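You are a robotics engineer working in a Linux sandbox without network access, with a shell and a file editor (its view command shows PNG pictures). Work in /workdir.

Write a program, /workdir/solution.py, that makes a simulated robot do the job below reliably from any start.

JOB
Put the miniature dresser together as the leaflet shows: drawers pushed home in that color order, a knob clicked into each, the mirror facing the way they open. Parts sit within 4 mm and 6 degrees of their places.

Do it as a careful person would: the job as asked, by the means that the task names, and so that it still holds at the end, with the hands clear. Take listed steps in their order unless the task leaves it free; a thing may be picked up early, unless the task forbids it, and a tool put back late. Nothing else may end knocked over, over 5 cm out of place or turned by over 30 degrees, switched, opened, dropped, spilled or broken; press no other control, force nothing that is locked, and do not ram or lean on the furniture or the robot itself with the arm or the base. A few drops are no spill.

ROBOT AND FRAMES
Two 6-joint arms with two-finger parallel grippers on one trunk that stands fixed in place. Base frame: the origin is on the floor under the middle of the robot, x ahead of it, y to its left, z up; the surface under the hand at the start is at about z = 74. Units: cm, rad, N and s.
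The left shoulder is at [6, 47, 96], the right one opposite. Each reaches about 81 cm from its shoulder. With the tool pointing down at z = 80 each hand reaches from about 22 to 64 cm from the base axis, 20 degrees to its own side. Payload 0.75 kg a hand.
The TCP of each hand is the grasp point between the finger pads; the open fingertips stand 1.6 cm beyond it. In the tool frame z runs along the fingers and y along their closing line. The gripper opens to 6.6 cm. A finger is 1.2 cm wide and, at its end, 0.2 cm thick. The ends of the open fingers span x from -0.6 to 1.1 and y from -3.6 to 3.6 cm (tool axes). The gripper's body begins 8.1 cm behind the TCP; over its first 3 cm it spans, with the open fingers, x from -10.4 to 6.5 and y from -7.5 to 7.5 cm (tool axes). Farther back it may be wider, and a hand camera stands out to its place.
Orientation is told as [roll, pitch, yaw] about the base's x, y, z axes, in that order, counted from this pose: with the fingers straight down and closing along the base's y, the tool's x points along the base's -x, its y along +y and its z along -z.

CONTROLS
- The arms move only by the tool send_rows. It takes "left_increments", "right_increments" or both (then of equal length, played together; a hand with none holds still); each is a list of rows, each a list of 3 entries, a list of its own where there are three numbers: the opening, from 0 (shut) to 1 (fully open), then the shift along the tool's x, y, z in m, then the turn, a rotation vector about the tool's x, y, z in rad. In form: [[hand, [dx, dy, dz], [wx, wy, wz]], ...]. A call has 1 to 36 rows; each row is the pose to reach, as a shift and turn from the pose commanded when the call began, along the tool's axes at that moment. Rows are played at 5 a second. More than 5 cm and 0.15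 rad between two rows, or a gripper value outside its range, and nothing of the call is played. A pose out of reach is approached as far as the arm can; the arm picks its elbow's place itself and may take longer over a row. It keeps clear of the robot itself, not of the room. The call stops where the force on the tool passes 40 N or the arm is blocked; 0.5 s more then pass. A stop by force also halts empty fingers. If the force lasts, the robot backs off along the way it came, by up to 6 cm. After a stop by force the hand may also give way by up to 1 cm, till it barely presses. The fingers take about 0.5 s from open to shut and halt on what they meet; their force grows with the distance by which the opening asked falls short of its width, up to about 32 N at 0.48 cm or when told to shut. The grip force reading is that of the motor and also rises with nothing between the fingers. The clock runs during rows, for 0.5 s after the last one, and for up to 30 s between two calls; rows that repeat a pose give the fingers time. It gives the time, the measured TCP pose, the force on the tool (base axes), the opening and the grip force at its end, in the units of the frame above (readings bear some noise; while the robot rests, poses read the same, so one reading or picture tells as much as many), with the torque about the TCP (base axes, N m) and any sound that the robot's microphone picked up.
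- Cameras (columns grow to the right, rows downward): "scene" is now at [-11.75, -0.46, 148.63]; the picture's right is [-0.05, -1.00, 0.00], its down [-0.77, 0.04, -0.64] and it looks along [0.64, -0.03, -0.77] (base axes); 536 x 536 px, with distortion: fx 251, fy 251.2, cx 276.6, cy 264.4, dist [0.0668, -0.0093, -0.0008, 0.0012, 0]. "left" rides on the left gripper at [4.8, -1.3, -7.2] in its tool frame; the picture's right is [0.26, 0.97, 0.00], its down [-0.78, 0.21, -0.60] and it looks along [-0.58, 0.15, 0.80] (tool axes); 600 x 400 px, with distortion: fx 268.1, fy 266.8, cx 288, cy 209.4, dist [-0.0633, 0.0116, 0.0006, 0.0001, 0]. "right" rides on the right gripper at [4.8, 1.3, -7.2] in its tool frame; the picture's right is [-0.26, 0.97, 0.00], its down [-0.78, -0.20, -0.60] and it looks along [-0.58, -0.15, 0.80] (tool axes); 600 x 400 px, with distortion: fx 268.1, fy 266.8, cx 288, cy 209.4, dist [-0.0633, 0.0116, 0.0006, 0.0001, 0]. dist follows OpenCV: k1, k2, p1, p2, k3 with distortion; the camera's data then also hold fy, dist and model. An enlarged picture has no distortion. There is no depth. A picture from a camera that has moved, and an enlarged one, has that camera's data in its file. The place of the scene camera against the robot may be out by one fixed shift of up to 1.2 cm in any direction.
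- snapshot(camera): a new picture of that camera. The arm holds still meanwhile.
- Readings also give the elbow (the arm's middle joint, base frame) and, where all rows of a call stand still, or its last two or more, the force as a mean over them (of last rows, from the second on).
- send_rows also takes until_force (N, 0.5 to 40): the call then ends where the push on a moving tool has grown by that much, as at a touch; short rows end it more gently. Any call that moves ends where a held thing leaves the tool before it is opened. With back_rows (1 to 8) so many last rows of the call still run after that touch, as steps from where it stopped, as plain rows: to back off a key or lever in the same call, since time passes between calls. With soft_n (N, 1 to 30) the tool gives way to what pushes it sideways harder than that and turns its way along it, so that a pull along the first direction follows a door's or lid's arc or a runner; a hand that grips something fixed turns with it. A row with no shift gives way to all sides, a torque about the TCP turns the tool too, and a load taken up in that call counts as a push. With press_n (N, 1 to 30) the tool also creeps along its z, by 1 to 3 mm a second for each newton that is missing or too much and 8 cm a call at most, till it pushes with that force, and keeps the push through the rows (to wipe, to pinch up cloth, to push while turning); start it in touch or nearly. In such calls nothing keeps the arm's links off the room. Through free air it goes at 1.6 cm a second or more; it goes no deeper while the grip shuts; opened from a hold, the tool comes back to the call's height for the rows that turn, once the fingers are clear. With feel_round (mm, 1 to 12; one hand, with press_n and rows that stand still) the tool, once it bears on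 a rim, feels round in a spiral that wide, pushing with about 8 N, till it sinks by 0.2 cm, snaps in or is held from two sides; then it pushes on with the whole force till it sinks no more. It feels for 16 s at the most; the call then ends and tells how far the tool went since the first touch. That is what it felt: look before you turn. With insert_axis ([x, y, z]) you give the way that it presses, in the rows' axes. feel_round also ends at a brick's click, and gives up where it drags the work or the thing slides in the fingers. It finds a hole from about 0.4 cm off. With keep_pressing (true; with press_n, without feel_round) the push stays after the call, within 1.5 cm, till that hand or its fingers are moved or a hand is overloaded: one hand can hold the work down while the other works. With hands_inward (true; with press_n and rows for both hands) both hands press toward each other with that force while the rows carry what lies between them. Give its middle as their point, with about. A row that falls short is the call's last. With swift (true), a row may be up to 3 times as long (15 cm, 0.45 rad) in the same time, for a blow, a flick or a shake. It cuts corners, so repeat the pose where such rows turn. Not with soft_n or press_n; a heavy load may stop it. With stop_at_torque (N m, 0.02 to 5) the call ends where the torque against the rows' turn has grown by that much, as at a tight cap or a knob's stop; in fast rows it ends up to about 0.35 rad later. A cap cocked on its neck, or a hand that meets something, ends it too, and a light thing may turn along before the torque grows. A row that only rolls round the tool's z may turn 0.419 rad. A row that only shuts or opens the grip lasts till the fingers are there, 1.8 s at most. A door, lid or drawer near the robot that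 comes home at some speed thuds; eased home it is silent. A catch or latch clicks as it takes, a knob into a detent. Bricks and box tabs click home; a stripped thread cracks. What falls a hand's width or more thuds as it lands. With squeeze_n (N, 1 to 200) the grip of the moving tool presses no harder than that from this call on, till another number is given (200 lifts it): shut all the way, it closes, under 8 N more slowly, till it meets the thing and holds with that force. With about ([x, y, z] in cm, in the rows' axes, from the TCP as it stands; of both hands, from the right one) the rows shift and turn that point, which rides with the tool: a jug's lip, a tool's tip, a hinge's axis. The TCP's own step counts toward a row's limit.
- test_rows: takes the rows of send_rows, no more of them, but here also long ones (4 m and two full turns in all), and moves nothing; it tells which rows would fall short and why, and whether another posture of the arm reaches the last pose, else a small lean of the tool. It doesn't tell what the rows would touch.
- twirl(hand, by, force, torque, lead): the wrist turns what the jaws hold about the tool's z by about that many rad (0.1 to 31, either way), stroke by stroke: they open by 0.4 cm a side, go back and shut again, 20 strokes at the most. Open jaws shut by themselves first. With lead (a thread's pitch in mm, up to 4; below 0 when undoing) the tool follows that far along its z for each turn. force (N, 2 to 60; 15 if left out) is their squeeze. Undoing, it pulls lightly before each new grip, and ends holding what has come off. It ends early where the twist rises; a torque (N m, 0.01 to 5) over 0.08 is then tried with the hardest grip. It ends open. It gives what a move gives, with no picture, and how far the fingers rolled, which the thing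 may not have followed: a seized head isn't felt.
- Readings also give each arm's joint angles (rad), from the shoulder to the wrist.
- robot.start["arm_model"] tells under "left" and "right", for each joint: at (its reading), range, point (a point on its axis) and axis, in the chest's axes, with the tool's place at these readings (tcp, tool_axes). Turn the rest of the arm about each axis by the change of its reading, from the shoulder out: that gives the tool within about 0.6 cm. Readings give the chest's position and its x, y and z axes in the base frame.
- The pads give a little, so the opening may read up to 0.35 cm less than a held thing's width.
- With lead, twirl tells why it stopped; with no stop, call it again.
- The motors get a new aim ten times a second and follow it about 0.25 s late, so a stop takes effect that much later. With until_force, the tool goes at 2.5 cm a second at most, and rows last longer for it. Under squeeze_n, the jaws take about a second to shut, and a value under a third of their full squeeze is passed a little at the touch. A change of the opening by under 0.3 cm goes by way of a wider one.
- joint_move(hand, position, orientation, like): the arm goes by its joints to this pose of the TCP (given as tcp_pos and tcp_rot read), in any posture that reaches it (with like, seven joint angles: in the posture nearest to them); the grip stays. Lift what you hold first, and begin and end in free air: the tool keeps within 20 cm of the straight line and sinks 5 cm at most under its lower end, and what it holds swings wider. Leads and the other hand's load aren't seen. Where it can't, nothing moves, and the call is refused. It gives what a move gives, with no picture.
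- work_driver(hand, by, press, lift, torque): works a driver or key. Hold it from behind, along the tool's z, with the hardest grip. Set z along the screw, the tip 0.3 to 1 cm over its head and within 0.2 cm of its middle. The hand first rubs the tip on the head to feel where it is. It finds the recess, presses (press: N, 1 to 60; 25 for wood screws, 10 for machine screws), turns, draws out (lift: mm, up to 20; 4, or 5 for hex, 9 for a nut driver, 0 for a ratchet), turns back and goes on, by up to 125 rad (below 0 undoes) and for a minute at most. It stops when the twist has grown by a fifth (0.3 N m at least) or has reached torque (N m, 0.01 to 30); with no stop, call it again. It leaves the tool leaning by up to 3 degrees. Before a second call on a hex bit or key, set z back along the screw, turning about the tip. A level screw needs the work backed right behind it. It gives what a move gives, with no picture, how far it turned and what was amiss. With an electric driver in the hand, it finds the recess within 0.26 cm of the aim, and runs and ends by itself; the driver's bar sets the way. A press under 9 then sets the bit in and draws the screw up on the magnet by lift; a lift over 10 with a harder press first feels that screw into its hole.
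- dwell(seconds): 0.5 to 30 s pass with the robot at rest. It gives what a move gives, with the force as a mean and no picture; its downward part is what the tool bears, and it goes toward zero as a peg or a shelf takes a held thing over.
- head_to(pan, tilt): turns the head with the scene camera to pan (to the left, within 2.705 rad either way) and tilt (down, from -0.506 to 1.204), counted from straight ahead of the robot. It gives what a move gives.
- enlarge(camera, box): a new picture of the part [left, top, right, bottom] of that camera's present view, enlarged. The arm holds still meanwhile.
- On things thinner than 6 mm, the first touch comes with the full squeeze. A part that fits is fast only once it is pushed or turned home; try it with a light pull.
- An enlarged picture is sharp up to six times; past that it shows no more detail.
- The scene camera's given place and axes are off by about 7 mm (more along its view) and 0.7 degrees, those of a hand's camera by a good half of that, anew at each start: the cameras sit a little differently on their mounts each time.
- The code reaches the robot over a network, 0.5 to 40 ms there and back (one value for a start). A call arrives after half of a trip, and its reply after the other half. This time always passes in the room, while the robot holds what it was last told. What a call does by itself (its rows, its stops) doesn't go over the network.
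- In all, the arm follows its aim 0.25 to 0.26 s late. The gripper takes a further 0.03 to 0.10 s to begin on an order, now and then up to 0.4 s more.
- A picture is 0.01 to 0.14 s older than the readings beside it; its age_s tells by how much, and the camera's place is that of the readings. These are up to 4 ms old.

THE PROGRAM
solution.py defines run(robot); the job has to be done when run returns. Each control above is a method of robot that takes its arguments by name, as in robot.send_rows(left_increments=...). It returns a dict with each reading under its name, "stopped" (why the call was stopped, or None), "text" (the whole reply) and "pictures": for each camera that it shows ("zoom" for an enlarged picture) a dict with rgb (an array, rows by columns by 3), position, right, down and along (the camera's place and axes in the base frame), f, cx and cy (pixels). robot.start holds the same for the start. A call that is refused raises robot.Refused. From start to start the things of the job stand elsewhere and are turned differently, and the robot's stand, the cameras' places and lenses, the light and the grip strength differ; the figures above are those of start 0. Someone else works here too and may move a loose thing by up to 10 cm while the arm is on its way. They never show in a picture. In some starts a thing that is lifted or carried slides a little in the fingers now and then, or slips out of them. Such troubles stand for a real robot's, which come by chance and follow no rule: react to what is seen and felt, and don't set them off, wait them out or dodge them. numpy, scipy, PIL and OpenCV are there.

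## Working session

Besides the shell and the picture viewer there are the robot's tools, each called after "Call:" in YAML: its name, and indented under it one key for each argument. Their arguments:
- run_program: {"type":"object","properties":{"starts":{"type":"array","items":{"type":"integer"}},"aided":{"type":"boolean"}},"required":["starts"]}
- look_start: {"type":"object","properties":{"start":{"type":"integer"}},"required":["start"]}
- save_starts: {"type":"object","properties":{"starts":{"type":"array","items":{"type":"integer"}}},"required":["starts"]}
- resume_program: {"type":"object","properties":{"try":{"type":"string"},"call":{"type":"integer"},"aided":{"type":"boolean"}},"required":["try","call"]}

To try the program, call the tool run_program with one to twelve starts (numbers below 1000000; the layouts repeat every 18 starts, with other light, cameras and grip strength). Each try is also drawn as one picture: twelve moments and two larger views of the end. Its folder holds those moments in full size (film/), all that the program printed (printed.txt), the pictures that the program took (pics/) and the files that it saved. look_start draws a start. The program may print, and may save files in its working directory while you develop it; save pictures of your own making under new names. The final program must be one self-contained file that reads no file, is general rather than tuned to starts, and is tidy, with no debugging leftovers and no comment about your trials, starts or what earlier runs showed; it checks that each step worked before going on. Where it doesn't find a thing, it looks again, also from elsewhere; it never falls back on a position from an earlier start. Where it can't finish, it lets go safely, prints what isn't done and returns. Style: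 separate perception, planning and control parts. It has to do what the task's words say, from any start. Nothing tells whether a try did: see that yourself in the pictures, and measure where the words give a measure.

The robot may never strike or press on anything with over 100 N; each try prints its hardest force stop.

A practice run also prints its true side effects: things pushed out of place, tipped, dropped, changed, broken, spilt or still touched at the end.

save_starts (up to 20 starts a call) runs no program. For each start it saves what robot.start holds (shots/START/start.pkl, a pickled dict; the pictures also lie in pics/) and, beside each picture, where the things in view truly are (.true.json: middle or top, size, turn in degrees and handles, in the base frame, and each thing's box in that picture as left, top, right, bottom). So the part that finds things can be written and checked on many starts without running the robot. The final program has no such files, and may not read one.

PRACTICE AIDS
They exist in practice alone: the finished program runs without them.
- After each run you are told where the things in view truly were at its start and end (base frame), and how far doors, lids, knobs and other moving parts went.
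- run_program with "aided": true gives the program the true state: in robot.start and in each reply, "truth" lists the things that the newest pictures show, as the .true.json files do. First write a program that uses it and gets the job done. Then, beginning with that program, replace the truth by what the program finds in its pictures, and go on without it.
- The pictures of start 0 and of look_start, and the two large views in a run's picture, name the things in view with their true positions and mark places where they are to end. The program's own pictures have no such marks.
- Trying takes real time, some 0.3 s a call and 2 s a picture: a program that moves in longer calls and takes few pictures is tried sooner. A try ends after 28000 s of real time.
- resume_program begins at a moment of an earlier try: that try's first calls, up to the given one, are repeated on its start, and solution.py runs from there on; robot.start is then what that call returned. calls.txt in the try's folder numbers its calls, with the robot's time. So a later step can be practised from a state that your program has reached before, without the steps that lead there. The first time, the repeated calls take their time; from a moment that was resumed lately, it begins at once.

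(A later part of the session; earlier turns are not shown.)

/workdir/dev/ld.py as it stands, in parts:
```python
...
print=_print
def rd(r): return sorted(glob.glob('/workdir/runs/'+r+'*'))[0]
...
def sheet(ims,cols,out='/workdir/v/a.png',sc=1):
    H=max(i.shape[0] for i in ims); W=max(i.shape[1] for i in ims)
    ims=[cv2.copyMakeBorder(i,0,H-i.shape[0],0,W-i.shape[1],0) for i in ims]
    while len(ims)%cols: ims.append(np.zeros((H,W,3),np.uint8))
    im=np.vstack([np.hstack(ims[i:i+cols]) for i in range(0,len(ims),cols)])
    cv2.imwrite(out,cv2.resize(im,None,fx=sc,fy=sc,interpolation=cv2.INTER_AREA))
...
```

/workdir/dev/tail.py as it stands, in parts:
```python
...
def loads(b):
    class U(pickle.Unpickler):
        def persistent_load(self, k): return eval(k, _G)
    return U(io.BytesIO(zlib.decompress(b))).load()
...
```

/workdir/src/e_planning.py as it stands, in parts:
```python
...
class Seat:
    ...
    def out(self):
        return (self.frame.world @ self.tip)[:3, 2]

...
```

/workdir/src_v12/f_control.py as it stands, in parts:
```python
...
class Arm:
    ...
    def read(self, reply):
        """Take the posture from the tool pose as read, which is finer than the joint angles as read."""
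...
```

Call:
run_program:
  starts: [36,41,42,43,45,46,49,50,51,52,53,57]
  aided: true

```text
start 36: the program ran to its end; ended at 1118 s after 657 calls; force stops 0; side effects: none; picture: runs/029_start36/film.png
truly, at the start (base frame, cm): miniature dresser middle [37.4, 2.5, 85.7], turned -9.0 degrees; shelf board middle [40.0, -18.7, 78.6], turned -90.0 degrees; shelf board middle [46.0, -18.7, 78.6], turned -90.0 degrees; shelf board middle [52.0, -18.7, 78.6], turned -90.0 degrees; dresser top middle [48.5, -33.8, 75.2], turned -2.0 degrees; oval mirror middle [34.0, -18.7, 78.3], turned -90.0 degrees; blue drawer middle [33.8, 16.3, 78.4], turned 115.0 degrees; teal drawer middle [53.1, 27.4, 78.4], turned 60.0 degrees; green drawer middle [40.1, 28.6, 78.4], turned 42.0 degrees; cream drawer middle [45.0, 14.9, 78.4], turned -36.0 degrees; copper knob middle [37.0, -27.2, 75.4], turned 13.0 degrees; copper knob middle [32.5, -35.7, 75.8], turned 90.0 degrees; copper knob middle [27.4, -33.9, 75.4], turned -15.0 degrees; leaflet middle [64.2, 15.3, 99.5], turned -90.0 degrees; door key middle [36.3, 37.5, 77.5], turned -90.0 degrees
truly, at the end (base frame, cm): miniature dresser middle [45.2, 0.1, 85.7], turned -91.0 degrees; shelf board middle [44.9, 0.2, 82.7], turned 89.0 degrees; shelf board middle [44.9, 0.2, 87.4], turned -91.0 degrees; shelf board middle [44.9, 0.1, 92.1], turned -91.0 degrees; dresser top middle [45.1, 0.1, 97.8], turned -91.0 degrees; oval mirror middle [46.2, 0.0, 101.7], turned -91.0 degrees; blue drawer middle [44.9, 0.3, 80.3], turned -91.0 degrees; teal drawer middle [44.9, 0.3, 85.0], turned -91.0 degrees; green drawer middle [44.9, 0.3, 89.7], turned -91.0 degrees; cream drawer middle [44.9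, 0.3, 94.4], turned -91.0 degrees; copper knob middle [39.9, 0.4, 89.7], turned 89.0 degrees; copper knob middle [39.9, 0.4, 94.4], turned 89.0 degrees; copper knob middle [39.9, 0.4, 80.3], turned -91.0 degrees; copper knob middle [39.9, 0.4, 85.0], turned 89.0 degrees; door key middle [36.3, 37.5, 77.5], turned -90.0 degrees; thumb nut middle [33.0, 44.0, 74.8], turned 90.0 degrees
fit the teal drawer: the teal drawer sticks
The dresser is together.
== end #657 t=1118 real=2470

start 41: the program ran to its end; ended at 1250 s after 675 calls; force stops 0; side effects: none; picture: runs/029_start41/film.png
truly, at the start (base frame, cm): miniature dresser middle [50.0, 1.8, 85.7], turned -89.0 degrees; shelf board middle [40.0, -13.7, 78.6], turned -90.0 degrees; shelf board middle [46.0, -13.7, 78.6], turned -90.0 degrees; shelf board middle [52.0, -13.7, 78.6], turned -90.0 degrees; dresser top middle [48.5, -29.8, 75.2], turned -5.0 degrees; oval mirror middle [34.0, -13.7, 78.3], turned -90.0 degrees; blue drawer middle [39.3, 2.6, 78.4], turned 109.0 degrees; teal drawer middle [51.9, 31.5, 78.4], turned -84.0 degrees; green drawer middle [33.2, 20.6, 78.4], turned -89.0 degrees; cream drawer middle [52.1, 13.4, 78.4], turned -12.0 degrees; copper knob middle [27.3, -30.2, 75.4], turned 20.0 degrees; copper knob middle [33.8, -22.1, 74.8], turned -178.0 degrees; copper knob middle [26.7, 6.7, 75.4], turned -89.0 degrees; leaflet middle [64.2, 20.3, 99.5], turned -90.0 degrees; door key middle [36.3, 42.5, 77.5], turned -90.0 degrees; thumb nut middle [33.0, 49.0, 74.8], turned 90.0 degrees
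truly, at the end (base frame, cm): miniature dresser middle [46.8, 1.7, 85.7], turned -90.0 degrees; shelf board middle [46.5, 1.7, 82.7], turned -90.0 degrees; shelf board middle [46.5, 1.8, 87.4], turned -90.0 degrees; shelf board middle [46.5, 1.8, 92.1], turned -90.0 degrees; dresser top middle [46.8, 1.7, 97.8], turned -90.0 degrees; oval mirror middle [34.0, -13.7, 78.3], turned -90.0 degrees; blue drawer middle [45.9, 1.8, 80.3], turned -89.0 degrees; teal drawer middle [46.5, 1.7, 85.0], turned -90.0 degrees; green drawer middle [46.5, 1.7, 89.7], turned -91.0 degrees; cream drawer middle [46.4, 1.7, 94.4], turned -91.0 degrees; copper knob middle [32.5, -25.7, 75.8], turned -3.0 degrees; copper knob middle [33.8, -22.1, 74.8], turned -178.0 degrees; copper knob middle [37.5, -25.6, 75.8], turned -66.0 degrees; door key middle [36.3, 42.5, 77.5], turned -90.0 degrees; red t-shirt middle [36.6, -52.8, 77.4], its own corners (two of the hem, then the upper outer ends) [[27.8, -49.4, 74.2], [37.8, -62.1, 74.1], [40.2, -54.5, 74.1], [32.6, -44.3, 74.1]], the middle of its top edge [43.5, -48.3, 75.0], 21% lying open; thumb nut middle [33.0, 49.0, 74.8], turned 90.0 degrees
stand the carcass up: the knob is not where it was thought to be
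fit the blue drawer's knob: the knob and its seat are not where they were thought to be
fit the blue drawer's knob: the knob and its seat are not where they were thought to be
fit the blue drawer's knob: the knob and its seat are not where they were thought to be
fit the blue drawer's knob: the knob and its seat are not where they were thought to be
fit the blue drawer's knob: the knob and its seat are not where they were thought to be
fit the blue drawer's knob: the knob and its seat are not where they were thought to be
fit the blue drawer's knob: the knob and its seat are not where they were thought to be
Not done: fit the blue drawer's knob; fit the teal drawer's knob; fit the green drawer's knob; fit the cream drawer's knob; fit the mirror
== end #675 t=1250 real=2835

start 42: the program ran to its end; ended at 1134 s after 670 calls; force stops 0; side effects: none; picture: runs/029_start42/film.png
truly, at the start (base frame, cm): miniature dresser middle [34.6, 3.2, 85.7], turned -157.0 degrees; shelf board middle [40.0, -18.7, 78.6], turned -90.0 degrees; shelf board middle [46.0, -18.7, 78.6], turned -90.0 degrees; shelf board middle [52.0, -18.7, 78.6], turned -90.0 degrees; dresser top middle [49.2, -35.1, 75.2], turned 175.0 degrees; oval mirror middle [34.0, -18.7, 78.3], turned -90.0 degrees; blue drawer middle [50.5, 30.9, 78.4], turned -24.0 degrees; teal drawer middle [44.7, 18.5, 78.4], turned -12.0 degrees; green drawer middle [31.9, 23.6, 78.4], turned -33.0 degrees; cream drawer middle [49.9, -2.5, 78.4], turned -79.0 degrees; copper knob middle [29.6, -28.8, 75.4], turned 110.0 degrees; copper knob middle [29.2, -17.4, 75.4], turned 71.0 degrees; copper knob middle [54.9, -11.1, 75.4], turned 22.0 degrees; copper knob middle [27.8, -40.3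, 75.4], turned -24.0 degrees; leaflet middle [64.2, 15.3, 99.5], turned -90.0 degrees; door key middle [36.2, 37.5, 77.5], turned -90.0 degrees
truly, at the end (base frame, cm): miniature dresser middle [45.5, -0.5, 85.7], turned -89.0 degrees; shelf board middle [45.2, -0.6, 82.7], turned 91.0 degrees; shelf board middle [45.2, -0.5, 87.4], turned -89.0 degrees; shelf board middle [45.2, -0.5, 92.1], turned -89.0 degrees; dresser top middle [45.4, -0.6, 97.8], turned -89.0 degrees; oval mirror middle [46.5, -0.6, 101.7], turned -89.0 degrees; blue drawer middle [45.2, -0.4, 80.3], turned -89.0 degrees; teal drawer middle [45.2, -0.4, 85.0], turned -89.0 degrees; green drawer middle [45.2, -0.4, 89.7], turned -89.0 degrees; cream drawer middle [45.2, -0.4, 94.4], turned -89.0 degrees; copper knob middle [40.2, -0.5, 85.0], turned 91.0 degrees; copper knob middle [40.2, -0.5, 80.3], turned -89.0 degrees; copper knob middle [40.2, -0.5, 89.7], turned 91.0 degrees; copper knob middle [40.2, -0.5, 94.4], turned -89.0 degrees; door key middle [36.2, 37.5, 77.5], turned -90.0 degrees; thumb nut middle [33.0, 44.0, 74.8], turned 90.0 degrees
fit the mirror: the mirror does not go home
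The dresser is together.
== end #670 t=1134 real=2418

start 43: the program ran to its end; ended at 1188 s after 690 calls; force stops 0; side effects: none; picture: runs/029_start43/film.png
truly, at the start (base frame, cm): miniature dresser middle [49.8, -2.2, 85.7], turned -90.0 degrees; shelf board middle [40.0, -18.7, 78.6], turned -90.0 degrees; shelf board middle [46.0, -18.7, 78.6], turned -90.0 degrees; shelf board middle [52.0, -18.7, 78.6], turned -90.0 degrees; dresser top middle [49.5, -33.4, 75.2], turned 0.0 degrees; oval mirror middle [34.0, -18.7, 78.3], turned -90.0 degrees; blue drawer middle [37.8, 18.6, 78.4], turned 163.0 degrees; teal drawer middle [50.9, 12.6, 78.4], turned -56.0 degrees; green drawer middle [48.6, 30.3, 78.4], turned -5.0 degrees; cream drawer middle [33.2, -0.2, 78.4], turned -93.0 degrees; copper knob middle [35.7, -26.2, 75.4], turned -131.0 degrees; copper knob middle [39.1, -27.9, 75.4], turned -81.0 degrees; copper knob middle [28.3, -24.7, 75.4], turned 17.0 degrees; copper knob middle [43.1, -11.3, 75.4], turned -54.0 degrees; leaflet middle [64.2, 15.3, 99.5], turned -90.0 degrees; door key middle [36.2, 37.5, 77.5], turned -90.0 degrees
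truly, at the end (base frame, cm): miniature dresser middle [45.9, -0.7, 85.7], turned -89.0 degrees; shelf board middle [45.6, -0.8, 82.7], turned 91.0 degrees; shelf board middle [45.6, -0.8, 87.4], turned -89.0 degrees; shelf board middle [45.4, -0.7, 92.1], turned -89.0 degrees; dresser top middle [45.8, -0.7, 97.8], turned -89.0 degrees; oval mirror middle [47.0, -0.7, 101.7], turned -89.0 degrees; blue drawer middle [45.6, -0.6, 80.3], turned -89.0 degrees; teal drawer middle [45.6, -0.7, 85.0], turned -89.0 degrees; green drawer middle [45.6, -0.6, 89.7], turned -89.0 degrees; cream drawer middle [45.6, -0.6, 94.4], turned -89.0 degrees; copper knob middle [40.6, -0.8, 85.0], turned -89.0 degrees; copper knob middle [40.6, -0.7, 80.3], turned 91.0 degrees; copper knob middle [40.6, -0.7, 94.4], turned -89.0 degrees; copper knob middle [40.6, -0.7, 89.7], turned 91.0 degrees; door key middle [36.2, 37.5, 77.5], turned -90.0 degrees; thumb nut middle [33.0, 44.0, 74.8], turned 90.0 degrees
stand the carcass up: the carcass is not where it was thought to be
The dresser is together.
== end #690 t=1188 real=2473

start 45: the program ran to its end; ended at 1100 s after 647 calls; force stops 0; side effects: none; picture: runs/029_start45/film.png
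truly, at the start (base frame, cm): miniature dresser middle [44.1, -4.6, 85.7], turned -88.0 degrees; shelf board middle [40.0, -18.7, 78.6], turned -90.0 degrees; shelf board middle [46.0, -18.7, 78.6], turned -90.0 degrees; shelf board middle [52.0, -18.7, 78.6], turned -90.0 degrees; dresser top middle [49.9, -35.1, 75.2], turned 0.0 degrees; oval mirror middle [34.0, -18.7, 78.3], turned -90.0 degrees; blue drawer middle [36.6, 11.7, 78.4], turned -109.0 degrees; teal drawer middle [48.8, 26.0, 78.4], turned -106.0 degrees; green drawer middle [33.8, 25.0, 78.4], turned -90.0 degrees; cream drawer middle [49.2, 12.5, 78.4], turned -92.0 degrees; copper knob middle [29.1, 3.2, 75.4], turned 176.0 degrees; copper knob middle [30.9, -26.2, 75.4], turned 73.0 degrees; copper knob middle [40.1, -27.8, 75.4], turned 81.0 degrees; copper knob middle [55.4, -21.9, 75.4], turned 135.0 degrees; leaflet middle [64.2, 15.3, 99.5], turned -90.0 degrees; door key middle [36.3, 37.5, 77.5], turned -90.0 degrees
truly, at the end (base frame, cm): miniature dresser middle [44.9, -3.4, 85.7], turned -88.0 degrees; shelf board middle [44.7, -3.4, 82.7], turned -88.0 degrees; shelf board middle [44.7, -3.4, 87.4], turned -88.0 degrees; shelf board middle [44.6, -3.4, 92.1], turned -88.0 degrees; dresser top middle [44.8, -3.5, 97.8], turned -88.0 degrees; oval mirror middle [46.0, -3.4, 101.7], turned -88.0 degrees; blue drawer middle [44.7, -3.3, 80.3], turned -88.0 degrees; teal drawer middle [44.7, -3.3, 85.0], turned -88.0 degrees; green drawer middle [44.6, -3.3, 89.7], turned -88.0 degrees; cream drawer middle [44.6, -3.3, 94.4], turned -88.0 degrees; copper knob middle [39.6, -3.5, 80.3], turned -88.0 degrees; copper knob middle [39.6, -3.5, 94.4], turned 92.0 degrees; copper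 knob middle [39.6, -3.5, 85.0], turned 92.0 degrees; copper knob middle [39.6, -3.5, 89.7], turned -88.0 degrees; door key middle [36.3, 37.5, 77.5], turned -90.0 degrees; thumb nut middle [33.0, 44.0, 74.8], turned 90.0 degrees
The dresser is together.
== end #647 t=1100 real=2390

start 46: the program ran to its end; ended at 1269 s after 689 calls; force stops 0; side effects: mini knob3 on the floor; picture: runs/029_start46/film.png
truly, at the start (base frame, cm): miniature dresser middle [55.0, -3.0, 85.7], turned -98.0 degrees; shelf board middle [45.0, -23.7, 78.6], turned -90.0 degrees; shelf board middle [51.0, -23.7, 78.6], turned -90.0 degrees; shelf board middle [57.0, -23.7, 78.6], turned -90.0 degrees; dresser top middle [54.4, -40.6, 75.2], turned 59.0 degrees; oval mirror middle [39.0, -23.7, 78.3], turned -90.0 degrees; blue drawer middle [45.3, 0.0, 78.4], turned 90.0 degrees; teal drawer middle [55.3, 19.1, 78.4], turned -79.0 degrees; green drawer middle [47.5, 20.2, 78.4], turned 78.0 degrees; cream drawer middle [36.1, 13.6, 78.4], turned 37.0 degrees; copper knob middle [42.1, -10.6, 75.4], turned 50.0 degrees; copper knob middle [40.2, -45.4, 75.4], turned 140.0 degrees; copper knob middle [46.6, -8.3, 75.4], turned 93.0 degrees; copper knob middle [30.8, -45.2, 75.4], turned 71.0 degrees; door key middle [41.3, 32.5, 77.5], turned -90.0 degrees; leaflet middle [69.2, 10.3, 99.5], turned -90.0 degrees
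truly, at the end (base frame, cm): miniature dresser middle [44.9, 1.6, 85.7], turned -89.0 degrees; shelf board middle [44.7, 1.7, 82.7], turned -89.0 degrees; shelf board middle [44.7, 1.6, 87.4], turned -89.0 degrees; shelf board middle [44.7, 1.6, 92.1], turned -89.0 degrees; dresser top middle [44.9, 1.6, 97.8], turned -88.0 degrees; oval mirror middle [39.0, -23.7, 78.3], turned -90.0 degrees; blue drawer middle [44.7, 1.7, 80.3], turned -89.0 degrees; teal drawer middle [44.6, 1.5, 85.0], turned -89.0 degrees; green drawer middle [44.7, 1.5, 89.7], turned -89.0 degrees; cream drawer middle [44.7, 1.6, 94.4], turned -89.0 degrees; copper knob middle [30.9, 57.2, 74.9], turned 178.0 degrees; copper knob middle [39.7, 1.6, 80.3], turned -88.0 degrees; copper knob middle [48.4, -13.6, 74.9], turned 29.0 degrees; door key middle [41.3, 32.5, 77.5], turned -90.0 degrees; thumb nut middle [38.0, 39.0, 74.8], turned 90.0 degrees; thumb nut middle [38.0, 44.5, 74.8], turned 90.0 degrees
lay the carcass down: the fingers missed the knob
lay the carcass down: the fingers missed the knob
stand the carcass up: the fingers missed the knob
fit the blue drawer: the blue drawer does not go home
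fit the blue drawer: the blue drawer does not go home
fit the teal drawer's knob: the fingers missed the knob
fit the teal drawer's knob: the knob is not where it was thought to be
fit the teal drawer's knob: the fingers missed the knob
fit the teal drawer's knob: the fingers missed the knob
fit the teal drawer's knob: the fingers missed the knob
fit the teal drawer's knob: the fingers missed the knob
fit the teal drawer's knob: the fingers missed the knob
Not done: fit the teal drawer's knob; fit the green drawer's knob; fit the cream drawer's knob; fit the mirror
== end #689 t=1269 real=2582

start 49: the program ran to its end; ended at 1285 s after 648 calls; force stops 0; side effects: none; picture: runs/029_start49/film.png
truly, at the start (base frame, cm): miniature dresser middle [53.9, 7.2, 85.7], turned -87.0 degrees; shelf board middle [45.0, -8.7, 78.6], turned -90.0 degrees; shelf board middle [51.0, -8.7, 78.6], turned -90.0 degrees; shelf board middle [57.0, -8.7, 78.6], turned -90.0 degrees; dresser top middle [54.6, -23.4, 75.2], turned 0.0 degrees; oval mirror middle [39.0, -8.7, 78.3], turned -90.0 degrees; blue drawer middle [47.6, 21.5, 78.4], turned -156.0 degrees; teal drawer middle [47.3, 39.3, 78.4], turned -52.0 degrees; green drawer middle [32.8, 13.5, 78.4], turned -101.0 degrees; cream drawer middle [35.7, 29.6, 78.4], turned 55.0 degrees; copper knob middle [33.1, -26.9, 75.4], turned 135.0 degrees; copper knob middle [43.9, 6.3, 75.4], turned -4.0 degrees; copper knob middle [45.9, -26.3, 74.8], turned 91.0 degrees; leaflet middle [69.1, 25.3, 99.5], turned -90.0 degrees; door key middle [41.2, 47.5, 77.5], turned -90.0 degrees; thumb nut middle [38.0, 54.0, 74.8], turned 90.0 degrees
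truly, at the end (base frame, cm): miniature dresser middle [46.3, 6.0, 85.7], turned -86.0 degrees; shelf board middle [46.0, 6.1, 82.7], turned -86.0 degrees; shelf board middle [45.7, 6.0, 92.1], turned -86.0 degrees; dresser top middle [46.3, 6.0, 97.8], turned -86.0 degrees; oval mirror middle [39.0, -8.7, 78.3], turned -90.0 degrees; blue drawer middle [46.0, 6.0, 80.3], turned -86.0 degrees; teal drawer middle [46.0, 6.0, 85.0], turned -86.0 degrees; green drawer middle [45.8, 6.0, 89.7], turned -87.0 degrees; cream drawer middle [45.8, 6.0, 94.4], turned -86.0 degrees; copper knob middle [37.6, -25.6, 75.8], turned 109.0 degrees; copper knob middle [60.0, -8.5, 75.4], turned -135.0 degrees; copper knob middle [37.5, -20.6, 75.8], turned 107.0 degrees; copper knob middle [45.9, -26.3, 74.8], turned 91.0 degrees; door key middle [41.2, 47.5, 77.5], turned -90.0 degrees; red t-shirt middle [41.6, -47.8, 77.4], its own corners (two of the hem, then the upper outer ends) [[32.8, -44.4, 74.2], [42.8, -57.1, 74.1], [45.2, -49.5, 74.1], [37.6, -39.3, 74.1]], the middle of its top edge [48.5, -43.2, 75.0], 21% lying open; thumb nut middle [38.0, 54.0, 74.8], turned 90.0 degrees
fit the blue drawer's knob: the knob and its seat are not where they were thought to be
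fit the blue drawer's knob: the knob and its seat are not where they were thought to be
fit the blue drawer's knob: the knob and its seat are not where they were thought to be
fit the blue drawer's knob: the knob and its seat are not where they were thought to be
fit the blue drawer's knob: the knob and its seat are not where they were thought to be
fit the blue drawer's knob: the knob and its seat are not where they were thought to be
fit the blue drawer's knob: the knob and its seat are not where they were thought to be
Not done: fit the blue drawer's knob; fit the teal drawer's knob; fit the green drawer's knob; fit the cream drawer's knob; fit the mirror
== end #648 t=1285 real=3009

start 50: the program ran to its end; ended at 1396 s after 727 calls; force stops 0; side effects: none; picture: runs/029_start50/film.png
truly, at the start (base frame, cm): miniature dresser middle [49.2, 9.7, 85.7], turned -85.0 degrees; shelf board middle [40.0, -8.7, 78.6], turned -90.0 degrees; shelf board middle [46.0, -8.7, 78.6], turned -90.0 degrees; shelf board middle [52.0, -8.7, 78.6], turned -90.0 degrees; dresser top middle [49.3, -23.5, 75.2], turned 3.0 degrees; oval mirror middle [34.0, -8.7, 78.3], turned -90.0 degrees; blue drawer middle [35.8, 20.0, 78.4], turned 7.0 degrees; teal drawer middle [47.0, 34.3, 78.4], turned 42.0 degrees; green drawer middle [34.3, 37.1, 78.4], turned -3.0 degrees; cream drawer middle [50.5, 21.0, 78.4], turned 179.0 degrees; copper knob middle [29.1, -9.8, 75.4], turned -172.0 degrees; copper knob middle [33.4, 6.3, 75.4], turned 146.0 degrees; copper knob middle [38.9, -28.6, 75.4], turned 91.0 degrees; copper knob middle [35.6, -17.1, 75.4], turned -26.0 degrees; leaflet middle [64.2, 25.3, 99.5], turned -90.0 degrees; red t-shirt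 middle [36.6, -47.8, 77.4], its own corners (two of the hem, then the upper outer ends) [[27.8, -44.4, 74.2], [37.8, -57.1, 74.1], [40.2, -49.5, 74.1], [32.6, -39.3, 74.1]], the middle of its top edge [43.5, -43.3, 75.0], 21% lying open
truly, at the end (base frame, cm): miniature dresser middle [46.0, 7.0, 85.7], turned -90.0 degrees; shelf board middle [45.8, 7.0, 82.7], turned -90.0 degrees; shelf board middle [45.8, 7.0, 87.4], turned -90.0 degrees; shelf board middle [45.7, 7.0, 92.1], turned -89.0 degrees; dresser top middle [45.9, 6.9, 97.8], turned -90.0 degrees; oval mirror middle [47.0, 6.9, 101.7], turned -90.0 degrees; blue drawer middle [45.7, 7.0, 80.3], turned -90.0 degrees; teal drawer middle [45.8, 7.1, 85.0], turned -90.0 degrees; green drawer middle [45.8, 7.1, 89.7], turned -90.0 degrees; cream drawer middle [45.8, 7.1, 94.4], turned -90.0 degrees; copper knob middle [40.7, 7.0, 89.7], turned -90.0 degrees; copper knob middle [40.7, 7.0, 85.0], turned -90.0 degrees; copper knob middle [40.7, 7.0, 80.3], turned 90.0 degrees; copper knob middle [40.7, 7.0, 94.4], turned 90.0 degrees; door key middle [36.3, 47.5, 77.5], turned -90.0 degrees; red t-shirt middle [36.6, -47.8, 77.4], its own corners (two of the hem, then the upper outer ends) [[27.8, -44.4, 74.2], [37.8, -57.1, 74.1], [40.2, -49.5, 74.1], [32.6, -39.3, 74.1]], the middle of its top edge [43.5, -43.3, 75.0], 21% lying open
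fit the blue drawer's knob: the knob and its seat are not where they were thought to be
fit the blue drawer's knob: the knob and its seat are not where they were thought to be
fit the blue drawer's knob: the knob and its seat are not where they were thought to be
fit the blue drawer's knob: the knob and its seat are not where they were thought to be
fit the blue drawer's knob: the knob and its seat are not where they were thought to be
fit the blue drawer's knob: the knob and its seat are not where they were thought to be
The dresser is together.
== end #727 t=1396 real=3394

start 51: the program ran to its end; ended at 1285 s after 677 calls; force stops 0; side effects: none; picture: runs/029_start51/film.png
truly, at the start (base frame, cm): miniature dresser middle [52.6, 3.3, 85.7], turned 93.0 degrees; shelf board middle [45.0, -13.7, 78.6], turned -90.0 degrees; shelf board middle [51.0, -13.7, 78.6], turned -90.0 degrees; shelf board middle [57.0, -13.7, 78.6], turned -90.0 degrees; dresser top middle [52.9, -28.2, 75.2], turned -4.0 degrees; oval mirror middle [39.0, -13.7, 78.3], turned -90.0 degrees; blue drawer middle [36.5, -0.1, 78.4], turned -125.0 degrees; teal drawer middle [58.4, 19.0, 78.4], turned -85.0 degrees; green drawer middle [45.6, 30.0, 78.4], turned 34.0 degrees; cream drawer middle [45.6, 19.2, 78.4], turned 20.0 degrees; copper knob middle [37.5, -25.7, 75.8], turned 90.0 degrees; copper knob middle [40.1, -21.7, 75.4], turned -116.0 degrees; copper knob middle [36.0, -14.4, 75.4], turned 38.0 degrees; copper knob middle [44.4, 3.3, 75.4], turned 2.0 degrees; leaflet middle [69.1, 20.3, 99.5], turned -90.0 degrees
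truly, at the end (base frame, cm): miniature dresser middle [47.0, 1.5, 85.7], turned -89.0 degrees; shelf board middle [46.8, 1.6, 82.7], turned -89.0 degrees; shelf board middle [46.7, 1.6, 87.4], turned -89.0 degrees; shelf board middle [46.8, 1.6, 92.1], turned -89.0 degrees; dresser top middle [47.0, 1.5, 97.8], turned -89.0 degrees; oval mirror middle [48.2, 1.6, 101.7], turned -89.0 degrees; blue drawer middle [46.8, 1.6, 80.3], turned -89.0 degrees; teal drawer middle [46.8, 1.6, 85.0], turned -89.0 degrees; green drawer middle [46.8, 1.6, 89.7], turned -89.0 degrees; cream drawer middle [46.8, 1.6, 94.4], turned -89.0 degrees; copper knob middle [41.7, 1.6, 89.7], turned 91.0 degrees; copper knob middle [41.8, 1.6, 94.4], turned -89.0 degrees; copper knob middle [41.7, 1.6, 85.0], turned -89.0 degrees; copper knob middle [41.8, 1.6, 80.3], turned 91.0 degrees; door key middle [41.2, 42.5, 77.5], turned -90.0 degrees; thumb nut middle [38.0, 49.0, 74.8], turned 90.0 degrees
The dresser is together.
== end #677 t=1284 real=3272

start 52: the program ran to its end; ended at 1020 s after 560 calls; force stops 0; side effects: none; picture: runs/029_start52/film.png
truly, at the start (base frame, cm): miniature dresser middle [38.3, 1.7, 85.7], turned -119.0 degrees; shelf board middle [40.0, -18.7, 78.6], turned -90.0 degrees; shelf board middle [46.0, -18.7, 78.6], turned -90.0 degrees; shelf board middle [52.0, -18.7, 78.6], turned -90.0 degrees; dresser top middle [46.3, -38.8, 75.2], turned 177.0 degrees; oval mirror middle [34.0, -18.7, 78.3], turned -90.0 degrees; blue drawer middle [29.9, 27.1, 78.4], turned -79.0 degrees; teal drawer middle [34.0, 14.5, 78.4], turned -1.0 degrees; green drawer middle [46.7, 26.4, 78.4], turned 9.0 degrees; cream drawer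 middle [52.8, 3.9, 78.4], turned 40.0 degrees; copper knob middle [30.3, -25.7, 75.4], turned 170.0 degrees; copper knob middle [27.6, -39.4, 75.4], turned -100.0 degrees; copper knob middle [27.2, -35.2, 75.4], turned -75.0 degrees; copper knob middle [27.2, -12.0, 75.4], turned -129.0 degrees; leaflet middle [64.2, 15.3, 99.5], turned -90.0 degrees; door key middle [36.3, 37.5, 77.5], turned -90.0 degrees
truly, at the end (base frame, cm): miniature dresser middle [45.4, -0.2, 85.7], turned -89.0 degrees; shelf board middle [45.1, -0.1, 82.7], turned 91.0 degrees; shelf board middle [45.1, -0.1, 87.4], turned -89.0 degrees; shelf board middle [45.1, -0.1, 92.1], turned -89.0 degrees; dresser top middle [45.3, -0.2, 97.8], turned -89.0 degrees; oval mirror middle [46.4, -0.1, 101.7], turned -89.0 degrees; blue drawer middle [45.1, -0.1, 80.3], turned -89.0 degrees; teal drawer middle [45.1, -0.1, 85.0], turned -89.0 degrees; green drawer middle [45.1, -0.1, 89.7], turned -89.0 degrees; cream drawer middle [45.1, -0.1, 94.4], turned -89.0 degrees; copper knob middle [40.1, -0.2, 89.7], turned 91.0 degrees; copper knob middle [40.0, -0.2, 94.4], turned 91.0 degrees; copper knob middle [40.1, -0.2, 80.3], turned -89.0 degrees; copper knob middle [40.1, -0.2, 85.0], turned 91.0 degrees; door key middle [36.3, 37.5, 77.5], turned -90.0 degrees; thumb nut middle [33.0, 44.0, 74.8], turned 90.0 degrees
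The dresser is together.
== end #560 t=1020 real=2223

start 53: the program ran to its end; ended at 1249 s after 642 calls; force stops 0; side effects: none; picture: runs/029_start53/film.png
truly, at the start (base frame, cm): miniature dresser middle [52.0, 7.3, 85.7], turned -73.0 degrees; shelf board middle [45.0, -13.7, 78.6], turned -90.0 degrees; shelf board middle [51.0, -13.7, 78.6], turned -90.0 degrees; shelf board middle [57.0, -13.7, 78.6], turned -90.0 degrees; dresser top middle [54.5, -28.4, 75.2], turned 0.0 degrees; oval mirror middle [39.0, -13.7, 78.3], turned -90.0 degrees; blue drawer middle [37.6, 15.2, 78.4], turned 120.0 degrees; teal drawer middle [51.3, 32.5, 78.4], turned 118.0 degrees; green drawer middle [35.0, 32.7, 78.4], turned -50.0 degrees; cream drawer middle [53.9, 20.8, 78.4], turned -164.0 degrees; copper knob middle [33.2, -5.8, 75.4], turned 116.0 degrees; copper knob middle [32.2, -25.1, 75.4], turned 115.0 degrees; copper knob middle [34.1, -16.8, 75.4], turned -157.0 degrees; copper knob middle [34.2, 5.8, 75.4], turned -74.0 degrees; leaflet middle [69.4, 17.6, 99.5], turned -90.0 degrees; door key middle [41.3, 42.5, 77.5], turned -90.0 degrees
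truly, at the end (base frame, cm): miniature dresser middle [45.2, 2.0, 85.7], turned -92.0 degrees; shelf board middle [45.0, 2.0, 82.7], turned -92.0 degrees; shelf board middle [44.9, 2.1, 87.4], turned -92.0 degrees; shelf board middle [44.5, 2.1, 92.1], turned -92.0 degrees; dresser top middle [45.1, 2.0, 97.8], turned -92.0 degrees; oval mirror middle [46.3, 2.0, 101.7], turned -93.0 degrees; blue drawer middle [45.0, 2.1, 80.3], turned -92.0 degrees; teal drawer middle [44.9, 2.1, 85.0], turned -92.0 degrees; green drawer middle [44.8, 2.0, 89.7], turned -93.0 degrees; cream drawer middle [45.0, 2.1, 94.4], turned -92.0 degrees; copper knob middle [39.9, 2.3, 94.4], turned 88.0 degrees; copper knob middle [39.9, 2.3, 85.0], turned -92.0 degrees; copper knob middle [39.9, 2.3, 80.3], turned 88.0 degrees; copper knob middle [39.8, 2.3, 89.7], turned -93.0 degrees; door key middle [41.3, 42.5, 77.5], turned -90.0 degrees; red t-shirt middle [41.6, -52.8, 77.4], its own corners (two of the hem, then the upper outer ends) [[32.8, -49.4, 74.2], [42.8, -62.1, 74.1], [45.2, -54.5, 74.1], [37.6, -44.3, 74.1]], the middle of its top edge [48.5, -48.3, 75.0], 21% lying open
The dresser is together.
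== end #642 t=1249 real=2945

start 57: the program ran to its end; ended at 1019 s after 600 calls; force stops 0; side effects: none; picture: runs/029_start57/film.png
truly, at the start (base frame, cm): miniature dresser middle [55.3, -8.7, 85.7], turned -93.0 degrees; shelf board middle [45.0, -23.7, 78.6], turned -90.0 degrees; shelf board middle [51.0, -23.7, 78.6], turned -90.0 degrees; shelf board middle [57.0, -23.7, 78.6], turned -90.0 degrees; dresser top middle [53.2, -42.1, 75.2], turned -163.0 degrees; oval mirror middle [39.0, -23.7, 78.3], turned -90.0 degrees; blue drawer middle [42.0, 20.4, 78.4], turned 111.0 degrees; teal drawer middle [50.0, 4.0, 78.4], turned 2.0 degrees; green drawer middle [57.6, 19.2, 78.4], turned 99.0 degrees; cream drawer middle [45.8, -6.8, 78.4], turned 92.0 degrees; copper knob middle [42.1, -32.2, 75.4], turned -130.0 degrees; copper knob middle [37.5, -40.7, 75.8], turned 90.0 degrees; copper knob middle [32.0, -38.3, 75.4], turned 56.0 degrees; copper knob middle [36.8, -11.4, 75.4], turned 109.0 degrees; door key middle [41.3, 32.5, 77.5], turned -90.0 degrees; leaflet middle [69.2, 10.3, 99.5], turned -90.0 degrees
truly, at the end (base frame, cm): miniature dresser middle [47.8, -7.4, 85.7], turned -92.0 degrees; shelf board middle [47.5, -7.3, 82.7], turned 88.0 degrees; shelf board middle [47.5, -7.4, 87.4], turned -92.0 degrees; shelf board middle [47.4, -7.3, 92.1], turned -92.0 degrees; dresser top middle [47.7, -7.4, 97.8], turned -92.0 degrees; oval mirror middle [48.9, -7.5, 101.7], turned -93.0 degrees; blue drawer middle [47.6, -7.3, 80.3], turned -92.0 degrees; teal drawer middle [47.6, -7.3, 85.0], turned -92.0 degrees; green drawer middle [47.5, -7.3, 89.7], turned -92.0 degrees; cream drawer middle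 [47.6, -7.2, 94.4], turned -92.0 degrees; copper knob middle [42.5, -7.1, 85.0], turned -92.0 degrees; copper knob middle [42.5, -7.1, 94.4], turned 88.0 degrees; copper knob middle [42.5, -7.1, 80.3], turned 88.0 degrees; copper knob middle [42.5, -7.1, 89.7], turned -92.0 degrees; door key middle [41.3, 32.5, 77.5], turned -90.0 degrees; thumb nut middle [38.0, 39.0, 74.8], turned 90.0 degrees
The dresser is together.
== end #600 t=1018 real=2172
```

```bash
cd /workdir; grep -v "is together" /tmp/d1.txt | cut -c1-200; cut -c1-330 /tmp/f2.txt | grep -v " OK "; grep -c " OK " /tmp/f2.txt; for s in 41 49 50; do echo "--- $s"; awk '/^== 11/{c++} c==1||c==2' runs/029_start$s/trace.txt | grep -E "^==|^fit|look|plan|seen|fingers" | cut -c1-190 | head -14; done
```

```text
13 site 26.0 7.0 grL knR caL shR shR shR caL toR* toR crL grL teL* teLw-0.4 blL* blLw0.5 knR knR knR knR* knR miR rows 2803 49s
15 site 26.0 2.0 blL knR caL* caL shR shR shR caL toR* toR crL grL teLp* teLw0.5 blL* blLw0.5 knR knR knR knR miR rows 2836 44s
16 site 21.0 -1.0 caR shR shR shR crR caR toR crR grL teLw0.5 blLw0.5 knR knR knR knR miR rows 2403 33s
17 site 26.0 2.0 blL knR knR caL shR shR shR caL toR* toR crL grL teLw0.5 blLw0.5 knR knR knR knR miR rows 2654 50s
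8 site 21.0 -3.0 knR knR knR caR shR shR shR caR toR* toR crL grL teL* teLw0.5 blL* blLw0.5 knR knR knR knR miR rows 2811 67s
0 site 21.0 -1.0 caR shR shR shR caR toR* toR crL grL teL* teLw0.5 blL* blLw0.5 knR knR knR knR miR rows 2488 36s
1 site 21.0 -3.0 knR caR shR shR shR caR toR* toR crLp* crL grL teLw0.5 blL* blLw0.5 knR(10s) knR(10s) knR(31s) knR(14s) miR rows 2772 146s
2 site 21.0 -6.0 crL grL caR shR shR shR caR toR* toR crL grL teL* teLw-0.4 blL* blLw0.5 knR knR(12s) knR(30s) knR miR rows 2812 162s
3 site 26.0 -7.0 crR teL knR(15s) caR shR shR shR caR toR crR grLw0.2 teL* teLw-0.4 blLw0.5 knR(16s) knR knR knR miR rows 2804 146s
4 site 21.0 2.0 crLp knR(9s) knR caL* caL shR shR shR caL toR* toR crL grL teLw0.5 blRw0.5 knR knR knR knR miR rows 2807 91s
6 site 21.0 -1.0 crRs* crLs caL shR shR shR knR(11s) caR toR crL grL teL* teLw-0.4 blL* blLw0.5 knR knR(9s) knR(8s) knR miR rows 2796 97s
33 BAD site (21.0, 1.0) knR knR caR* caL shR shR shR caR 20s ['fit the top: no way to move the top'] 
37 BAD site (26.0, 6.0) grL teRs knR caL* <moved> caL* caL shR shR shR knL(11s) caL toR* toR crL grL teRw0.2 !strain(straight) blL* blLw0.5 knL knR knL 113s ["fit the cream drawer's knob: no way to move the knob"] 
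39 BAD site (21.0, -1.0) grLp caR shR shR shR knR 1956s ['stand the carcass up: no way to move the carcass'] 
41 BAD site (26.0, 2.0) crL knR(9s) knR caL* caL shR shR shR 962s ['stand the carcass up: no way to move the carcass'] 
7
--- 41
== 11 fit the blue drawer's knob  #489 t=811 real=1573
   plan knob right last=True from [ 28. -29.  77.] along [-0.46 -0.19 -0.87] to [39.  3. 81.] along [ 0.87  0.18 -0.46] cam [-0.5   0.34 -0.8 ] 7.3s
   #491 look r 0.89/145 hand 0.08 0.1 | knob q0.86 0.02 0.0  2.2s 
   #494 fingers (0,) -> 1.54
   #498 look l 0.92/172 hand 0.12 0.1 | carcass q0.86 0.13 0.3  4.4s 
   #500 look l 0.93/162 hand 0.01 0.1 | carcass q0.86 0.04 0.1  3.4s 
   #503 fingers (0,) -> 2.31
   #506 look r 0.85/280 0.80/521 hand 0.09 0.3 | knob q0.84 0.05 0.5 | carcass q0.82 0.12 0.2 | blue q0.88 0.20 0.1  4.4s 
        seen [-0.14  0.14  2.59 -0.03  0.1  -0.16]
   #509 look r 0.64/262 0.79/489 hand 0.04 0.0 | knob q0.31 0.02 0.1 | carcass q0.69 0.05 0.2 | blue q0.36 0.11 0.3  50.2s WIDE
        seen [ 0.01 -0.01  1.44 -0.49  0.14 -0.07]
   #517 look r FAIL hand 0.00 0.0 | knob q0.00 0.00 0.0 | carcass q0.00 0.00 0.0 | blue q0.00 0.00 0.0  30.3s 
   #520 look r FAIL hand 0.00 0.0 | knob q0.00 0.00 0.0 | carcass q0.00 0.00 0.0 | blue q0.00 0.00 0.0  59.7s 
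fit the blue drawer's knob: the knob and its seat are not where they were thought to be
--- 49
== 11 fit the blue drawer's knob  #480 t=862 real=1715
   plan knob right last=True from [ 34. -28.  77.] along [-0.5  -0.01 -0.87] to [39.  5. 81.] along [ 0.86  0.23 -0.46] cam [-0.51  0.31 -0.8 ] 7.4s
   #482 look r 0.87/179 hand 0.06 0.2 | knob q0.82 0.03 0.1  1.9s 
   #485 fingers (0,) -> 1.53
   #489 look l 0.89/210 hand 0.11 0.1 | carcass q0.88 0.16 0.0  2.4s 
   #492 fingers (0,) -> 2.31
   #495 look r FAIL hand 0.00 0.0 | knob q0.00 0.00 0.0 | carcass q0.00 0.00 0.0 | blue q0.00 0.00 0.0  35.3s 
fit the blue drawer's knob: the knob and its seat are not where they were thought to be
== 11 fit the blue drawer's knob  #495 t=890 real=1804 c50
   #496 fingers (4.2,) -> 4.20
   plan knob right last=True from [ 26. -42. 110.] along [-0.   -0.05 -1.  ] to [40.  5. 81.] along [ 0.85  0.24 -0.46] cam [-0.52  0.3  -0.8 ] 0.2s
   #509 look l 0.89/214 hand 0.08 0.1 | carcass q0.87 0.08 0.1  2.5s 
   #512 fingers (0,) -> 2.31
   #515 look r 0.76/308 0.67/626 hand 0.03 0.3 | knob q0.45 0.06 0.8 | carcass q0.68 0.07 0.4 | blue q0.52 0.08 0.1  73.9s WIDE
--- 50
== 11 fit the blue drawer's knob  #414 t=686 real=1337
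   plan knob right last=True from [ 39. -30.  77.] along [-0.19  0.46 -0.87] to [39.  7. 81.] along [ 0.86  0.2  -0.46] cam [-0.51  0.33 -0.8 ] 3.8s
   #416 look r 0.81/115 hand 0.10 0.1 | knob q0.70 0.13 0.0  2.4s 
   #419 fingers (0,) -> 1.54
   #423 look l 0.95/157 hand 0.09 0.3 | carcass q0.94 0.07 0.1  3.5s 
   #426 fingers (0,) -> 2.31
   #429 look r 0.58/315 0.74/631 hand 0.12 0.1 | knob q0.34 0.12 0.1 | carcass q0.67 0.12 0.3 | blue q0.31 0.05 0.3  48.1s 
        seen [0.02 0.07 2.6  0.08 0.32 0.24]
   #432 look r FAIL hand 0.00 0.0 | knob q0.00 0.00 0.0 | carcass q0.00 0.00 0.0 | blue q0.00 0.00 0.0  69.6s 
fit the blue drawer's knob: the knob and its seat are not where they were thought to be
== 11 fit the blue drawer's knob  #432 t=738 real=1565 c50
   #433 fingers (4.2,) -> 4.20
   plan knob right last=True from [ 26. -42. 110.] along [-0.   -0.04 -1.  ] to [39.  7. 81.] along [ 0.86  0.2  -0.47] cam [-0.51  0.33 -0.8 ] 0.3s
   #446 look l 0.94/161 hand 0.09 0.3 | carcass q0.93 0.12 0.1  3.5s 
```

```bash
cd /workdir; pkill -f dev/fuzz.py; python - <<'E'
exec(open('/workdir/dev/ld.py').read())
sheet([cv2.imread(f'runs/029_start{r}/l{n:04d}.jpg') for r,n in ((41,506),(41,509),(49,495),(50,429))],2,sc=0.8)
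E
```

```text
(no output)
```

View /workdir/v/a.png

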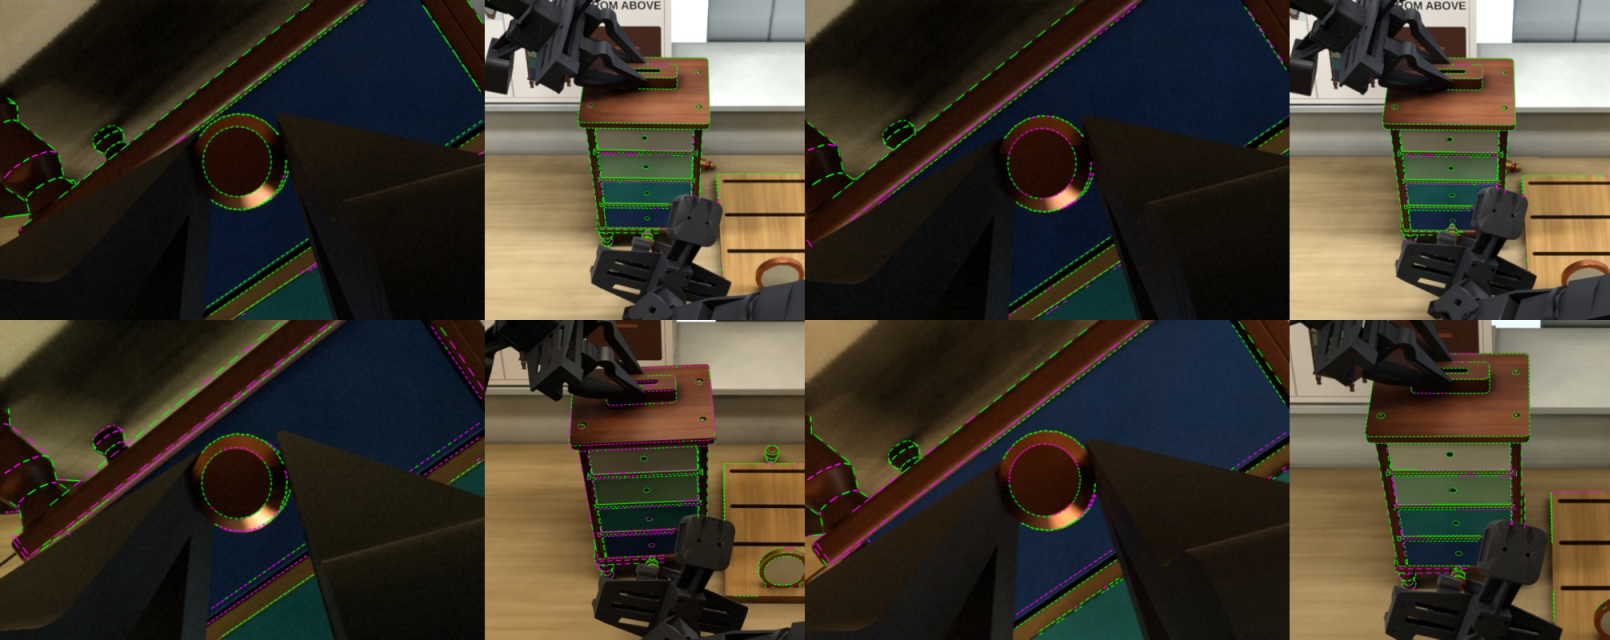

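```bash
cd /workdir; cat > dev/t86.py <<'E'
exec(open('/workdir/dev/ld.py').read())
for r in sys.argv[1:]:
    last={}; out=[]
    for f in sorted(glob.glob(rd(r)+'/l0*.pk')):
        n=int(f[-7:-3]); b,pics,_=pickle.load(open(f,'rb')); job,arm,*_=loads(b)
        for a in job.worker.arms[1:]:
            if a.palette is not None:
                g=a.palette.gain
                if not np.allclose(last.get(a.side,0),g): out.append('%d:%.2f/%.2f/%.2f'%(n,g[1],g[0]/g[1],g[2]/g[1])); last[a.side]=g
    print(r,' '.join(out))
E
python dev/t86.py 029_start41 029_start50 029_start52
```

```text
029_start41 31:1.49/1.00/0.91 68:1.34/1.00/0.91 79:1.44/1.01/0.92 81:1.67/1.00/0.93 88:1.49/1.01/0.92 142:1.63/1.00/0.93 153:1.50/1.00/0.92 156:1.51/1.00/0.92 160:1.44/1.00/0.92 179:1.45/1.00/0.92 190:1.54/1.00/0.92 193:1.54/1.00/0.93 197:1.53/1.00/0.93 206:1.56/1.00/0.93 213:1.84/0.99/0.94 216:1.47/1.00/0.93 223:1.54/1.00/0.93 226:1.58/0.99/0.93 230:1.43/1.00/0.93 239:1.50/1.00/0.93 249:1.91/1.00/0.96 287:1.60/1.00/0.92 294:1.47/1.00/0.92 454:1.58/1.00/0.93 478:1.56/1.00/0.92 483:1.67/1.00/0.94 491:1.56/1.00/0.93 498:1.54/1.01/0.91 509:1.54/1.00/0.91 517:5.14/0.95/1.13 520:12.33/0.90/1.26 535:13.50/0.92/1.30 556:14.84/0.90/1.32 577:16.14/0.87/1.26 598:12.99/0.90/1.20 619:12.99/0.90/1.26 640:15.53/0.87/1.18 661:13.53/0.89/1.20 664:1.61/1.01/0.92 670:1.80/1.00/0.92
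029_start50 28:1.48/0.93/1.02 30:1.56/0.92/1.05 36:1.55/0.93/1.04 59:1.65/0.92/1.07 62:2.52/0.89/1.15 66:2.11/0.90/1.11 104:1.49/0.92/1.04 107:1.43/0.92/1.04 118:1.36/0.92/1.04 121:1.39/0.92/1.04 125:1.23/0.92/1.04 140:1.67/0.92/1.07 143:1.39/0.92/1.05 154:1.34/0.92/1.05 157:1.33/0.92/1.04 161:1.39/0.92/1.04 169:1.33/0.92/1.04 176:1.42/0.92/1.06 179:1.47/0.92/1.05 190:1.36/0.92/1.04 193:1.43/0.91/1.05 197:1.35/0.92/1.05 205:1.51/0.92/1.06 233:1.72/0.91/1.06 237:1.45/0.93/1.02 243:1.49/0.92/1.03 423:1.59/0.93/1.04 432:4.76/0.87/1.25 446:6.63/0.83/1.33 466:5.97/0.84/1.27 486:6.08/0.84/1.25 495:5.37/0.86/1.28 509:7.31/0.84/1.35 529:6.86/0.85/1.26 538:6.44/0.82/1.24 552:7.29/0.82/1.31 561:5.52/0.84/1.26 565:5.42/0.85/1.23 573:6.71/0.84/1.32 580:1.46/0.92/1.07 587:1.62/0.93/1.05 596:1.54/0.92/1.06 604:1.43/0.91/1.06 620:1.43/0.92/1.05 627:1.66/0.92/1.05 657:1.25/0.92/1.04 664:1.32/0.93/1.02 697:1.42/0.92/1.04 699:1.34/0.92/1.02 706:1.33/0.92/1.02
029_start52 25:1.65/0.96/0.99 27:1.51/0.97/1.00 30:1.67/0.97/1.00 32:1.68/0.97/0.99 69:1.42/0.98/0.99 103:1.93/0.94/1.03 106:1.68/0.96/1.00 115:1.63/0.97/1.02 118:1.64/0.96/1.02 122:1.51/0.97/1.01 130:1.52/0.96/1.00 137:1.89/0.95/1.02 140:1.70/0.96/1.01 147:1.74/0.94/1.00 150:1.96/0.95/1.02 154:1.82/0.95/1.02 162:1.73/0.96/1.01 168:1.70/0.95/1.04 207:1.55/0.96/0.99 235:1.64/0.96/1.00 329:1.72/0.97/1.00 335:1.82/0.96/1.02 382:1.60/0.97/0.99 391:2.22/0.95/1.05 397:2.11/0.94/1.05 412:1.63/0.96/1.01 419:1.85/0.96/0.99 464:1.58/0.97/1.00 495:1.67/0.97/1.00 503:2.02/0.96/1.02 533:1.53/0.97/0.99 540:1.60/0.97/0.99 543:1.49/0.96/1.00 546:1.49/0.96/1.01 550:1.53/0.96/1.01 554:1.39/0.96/1.00
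```

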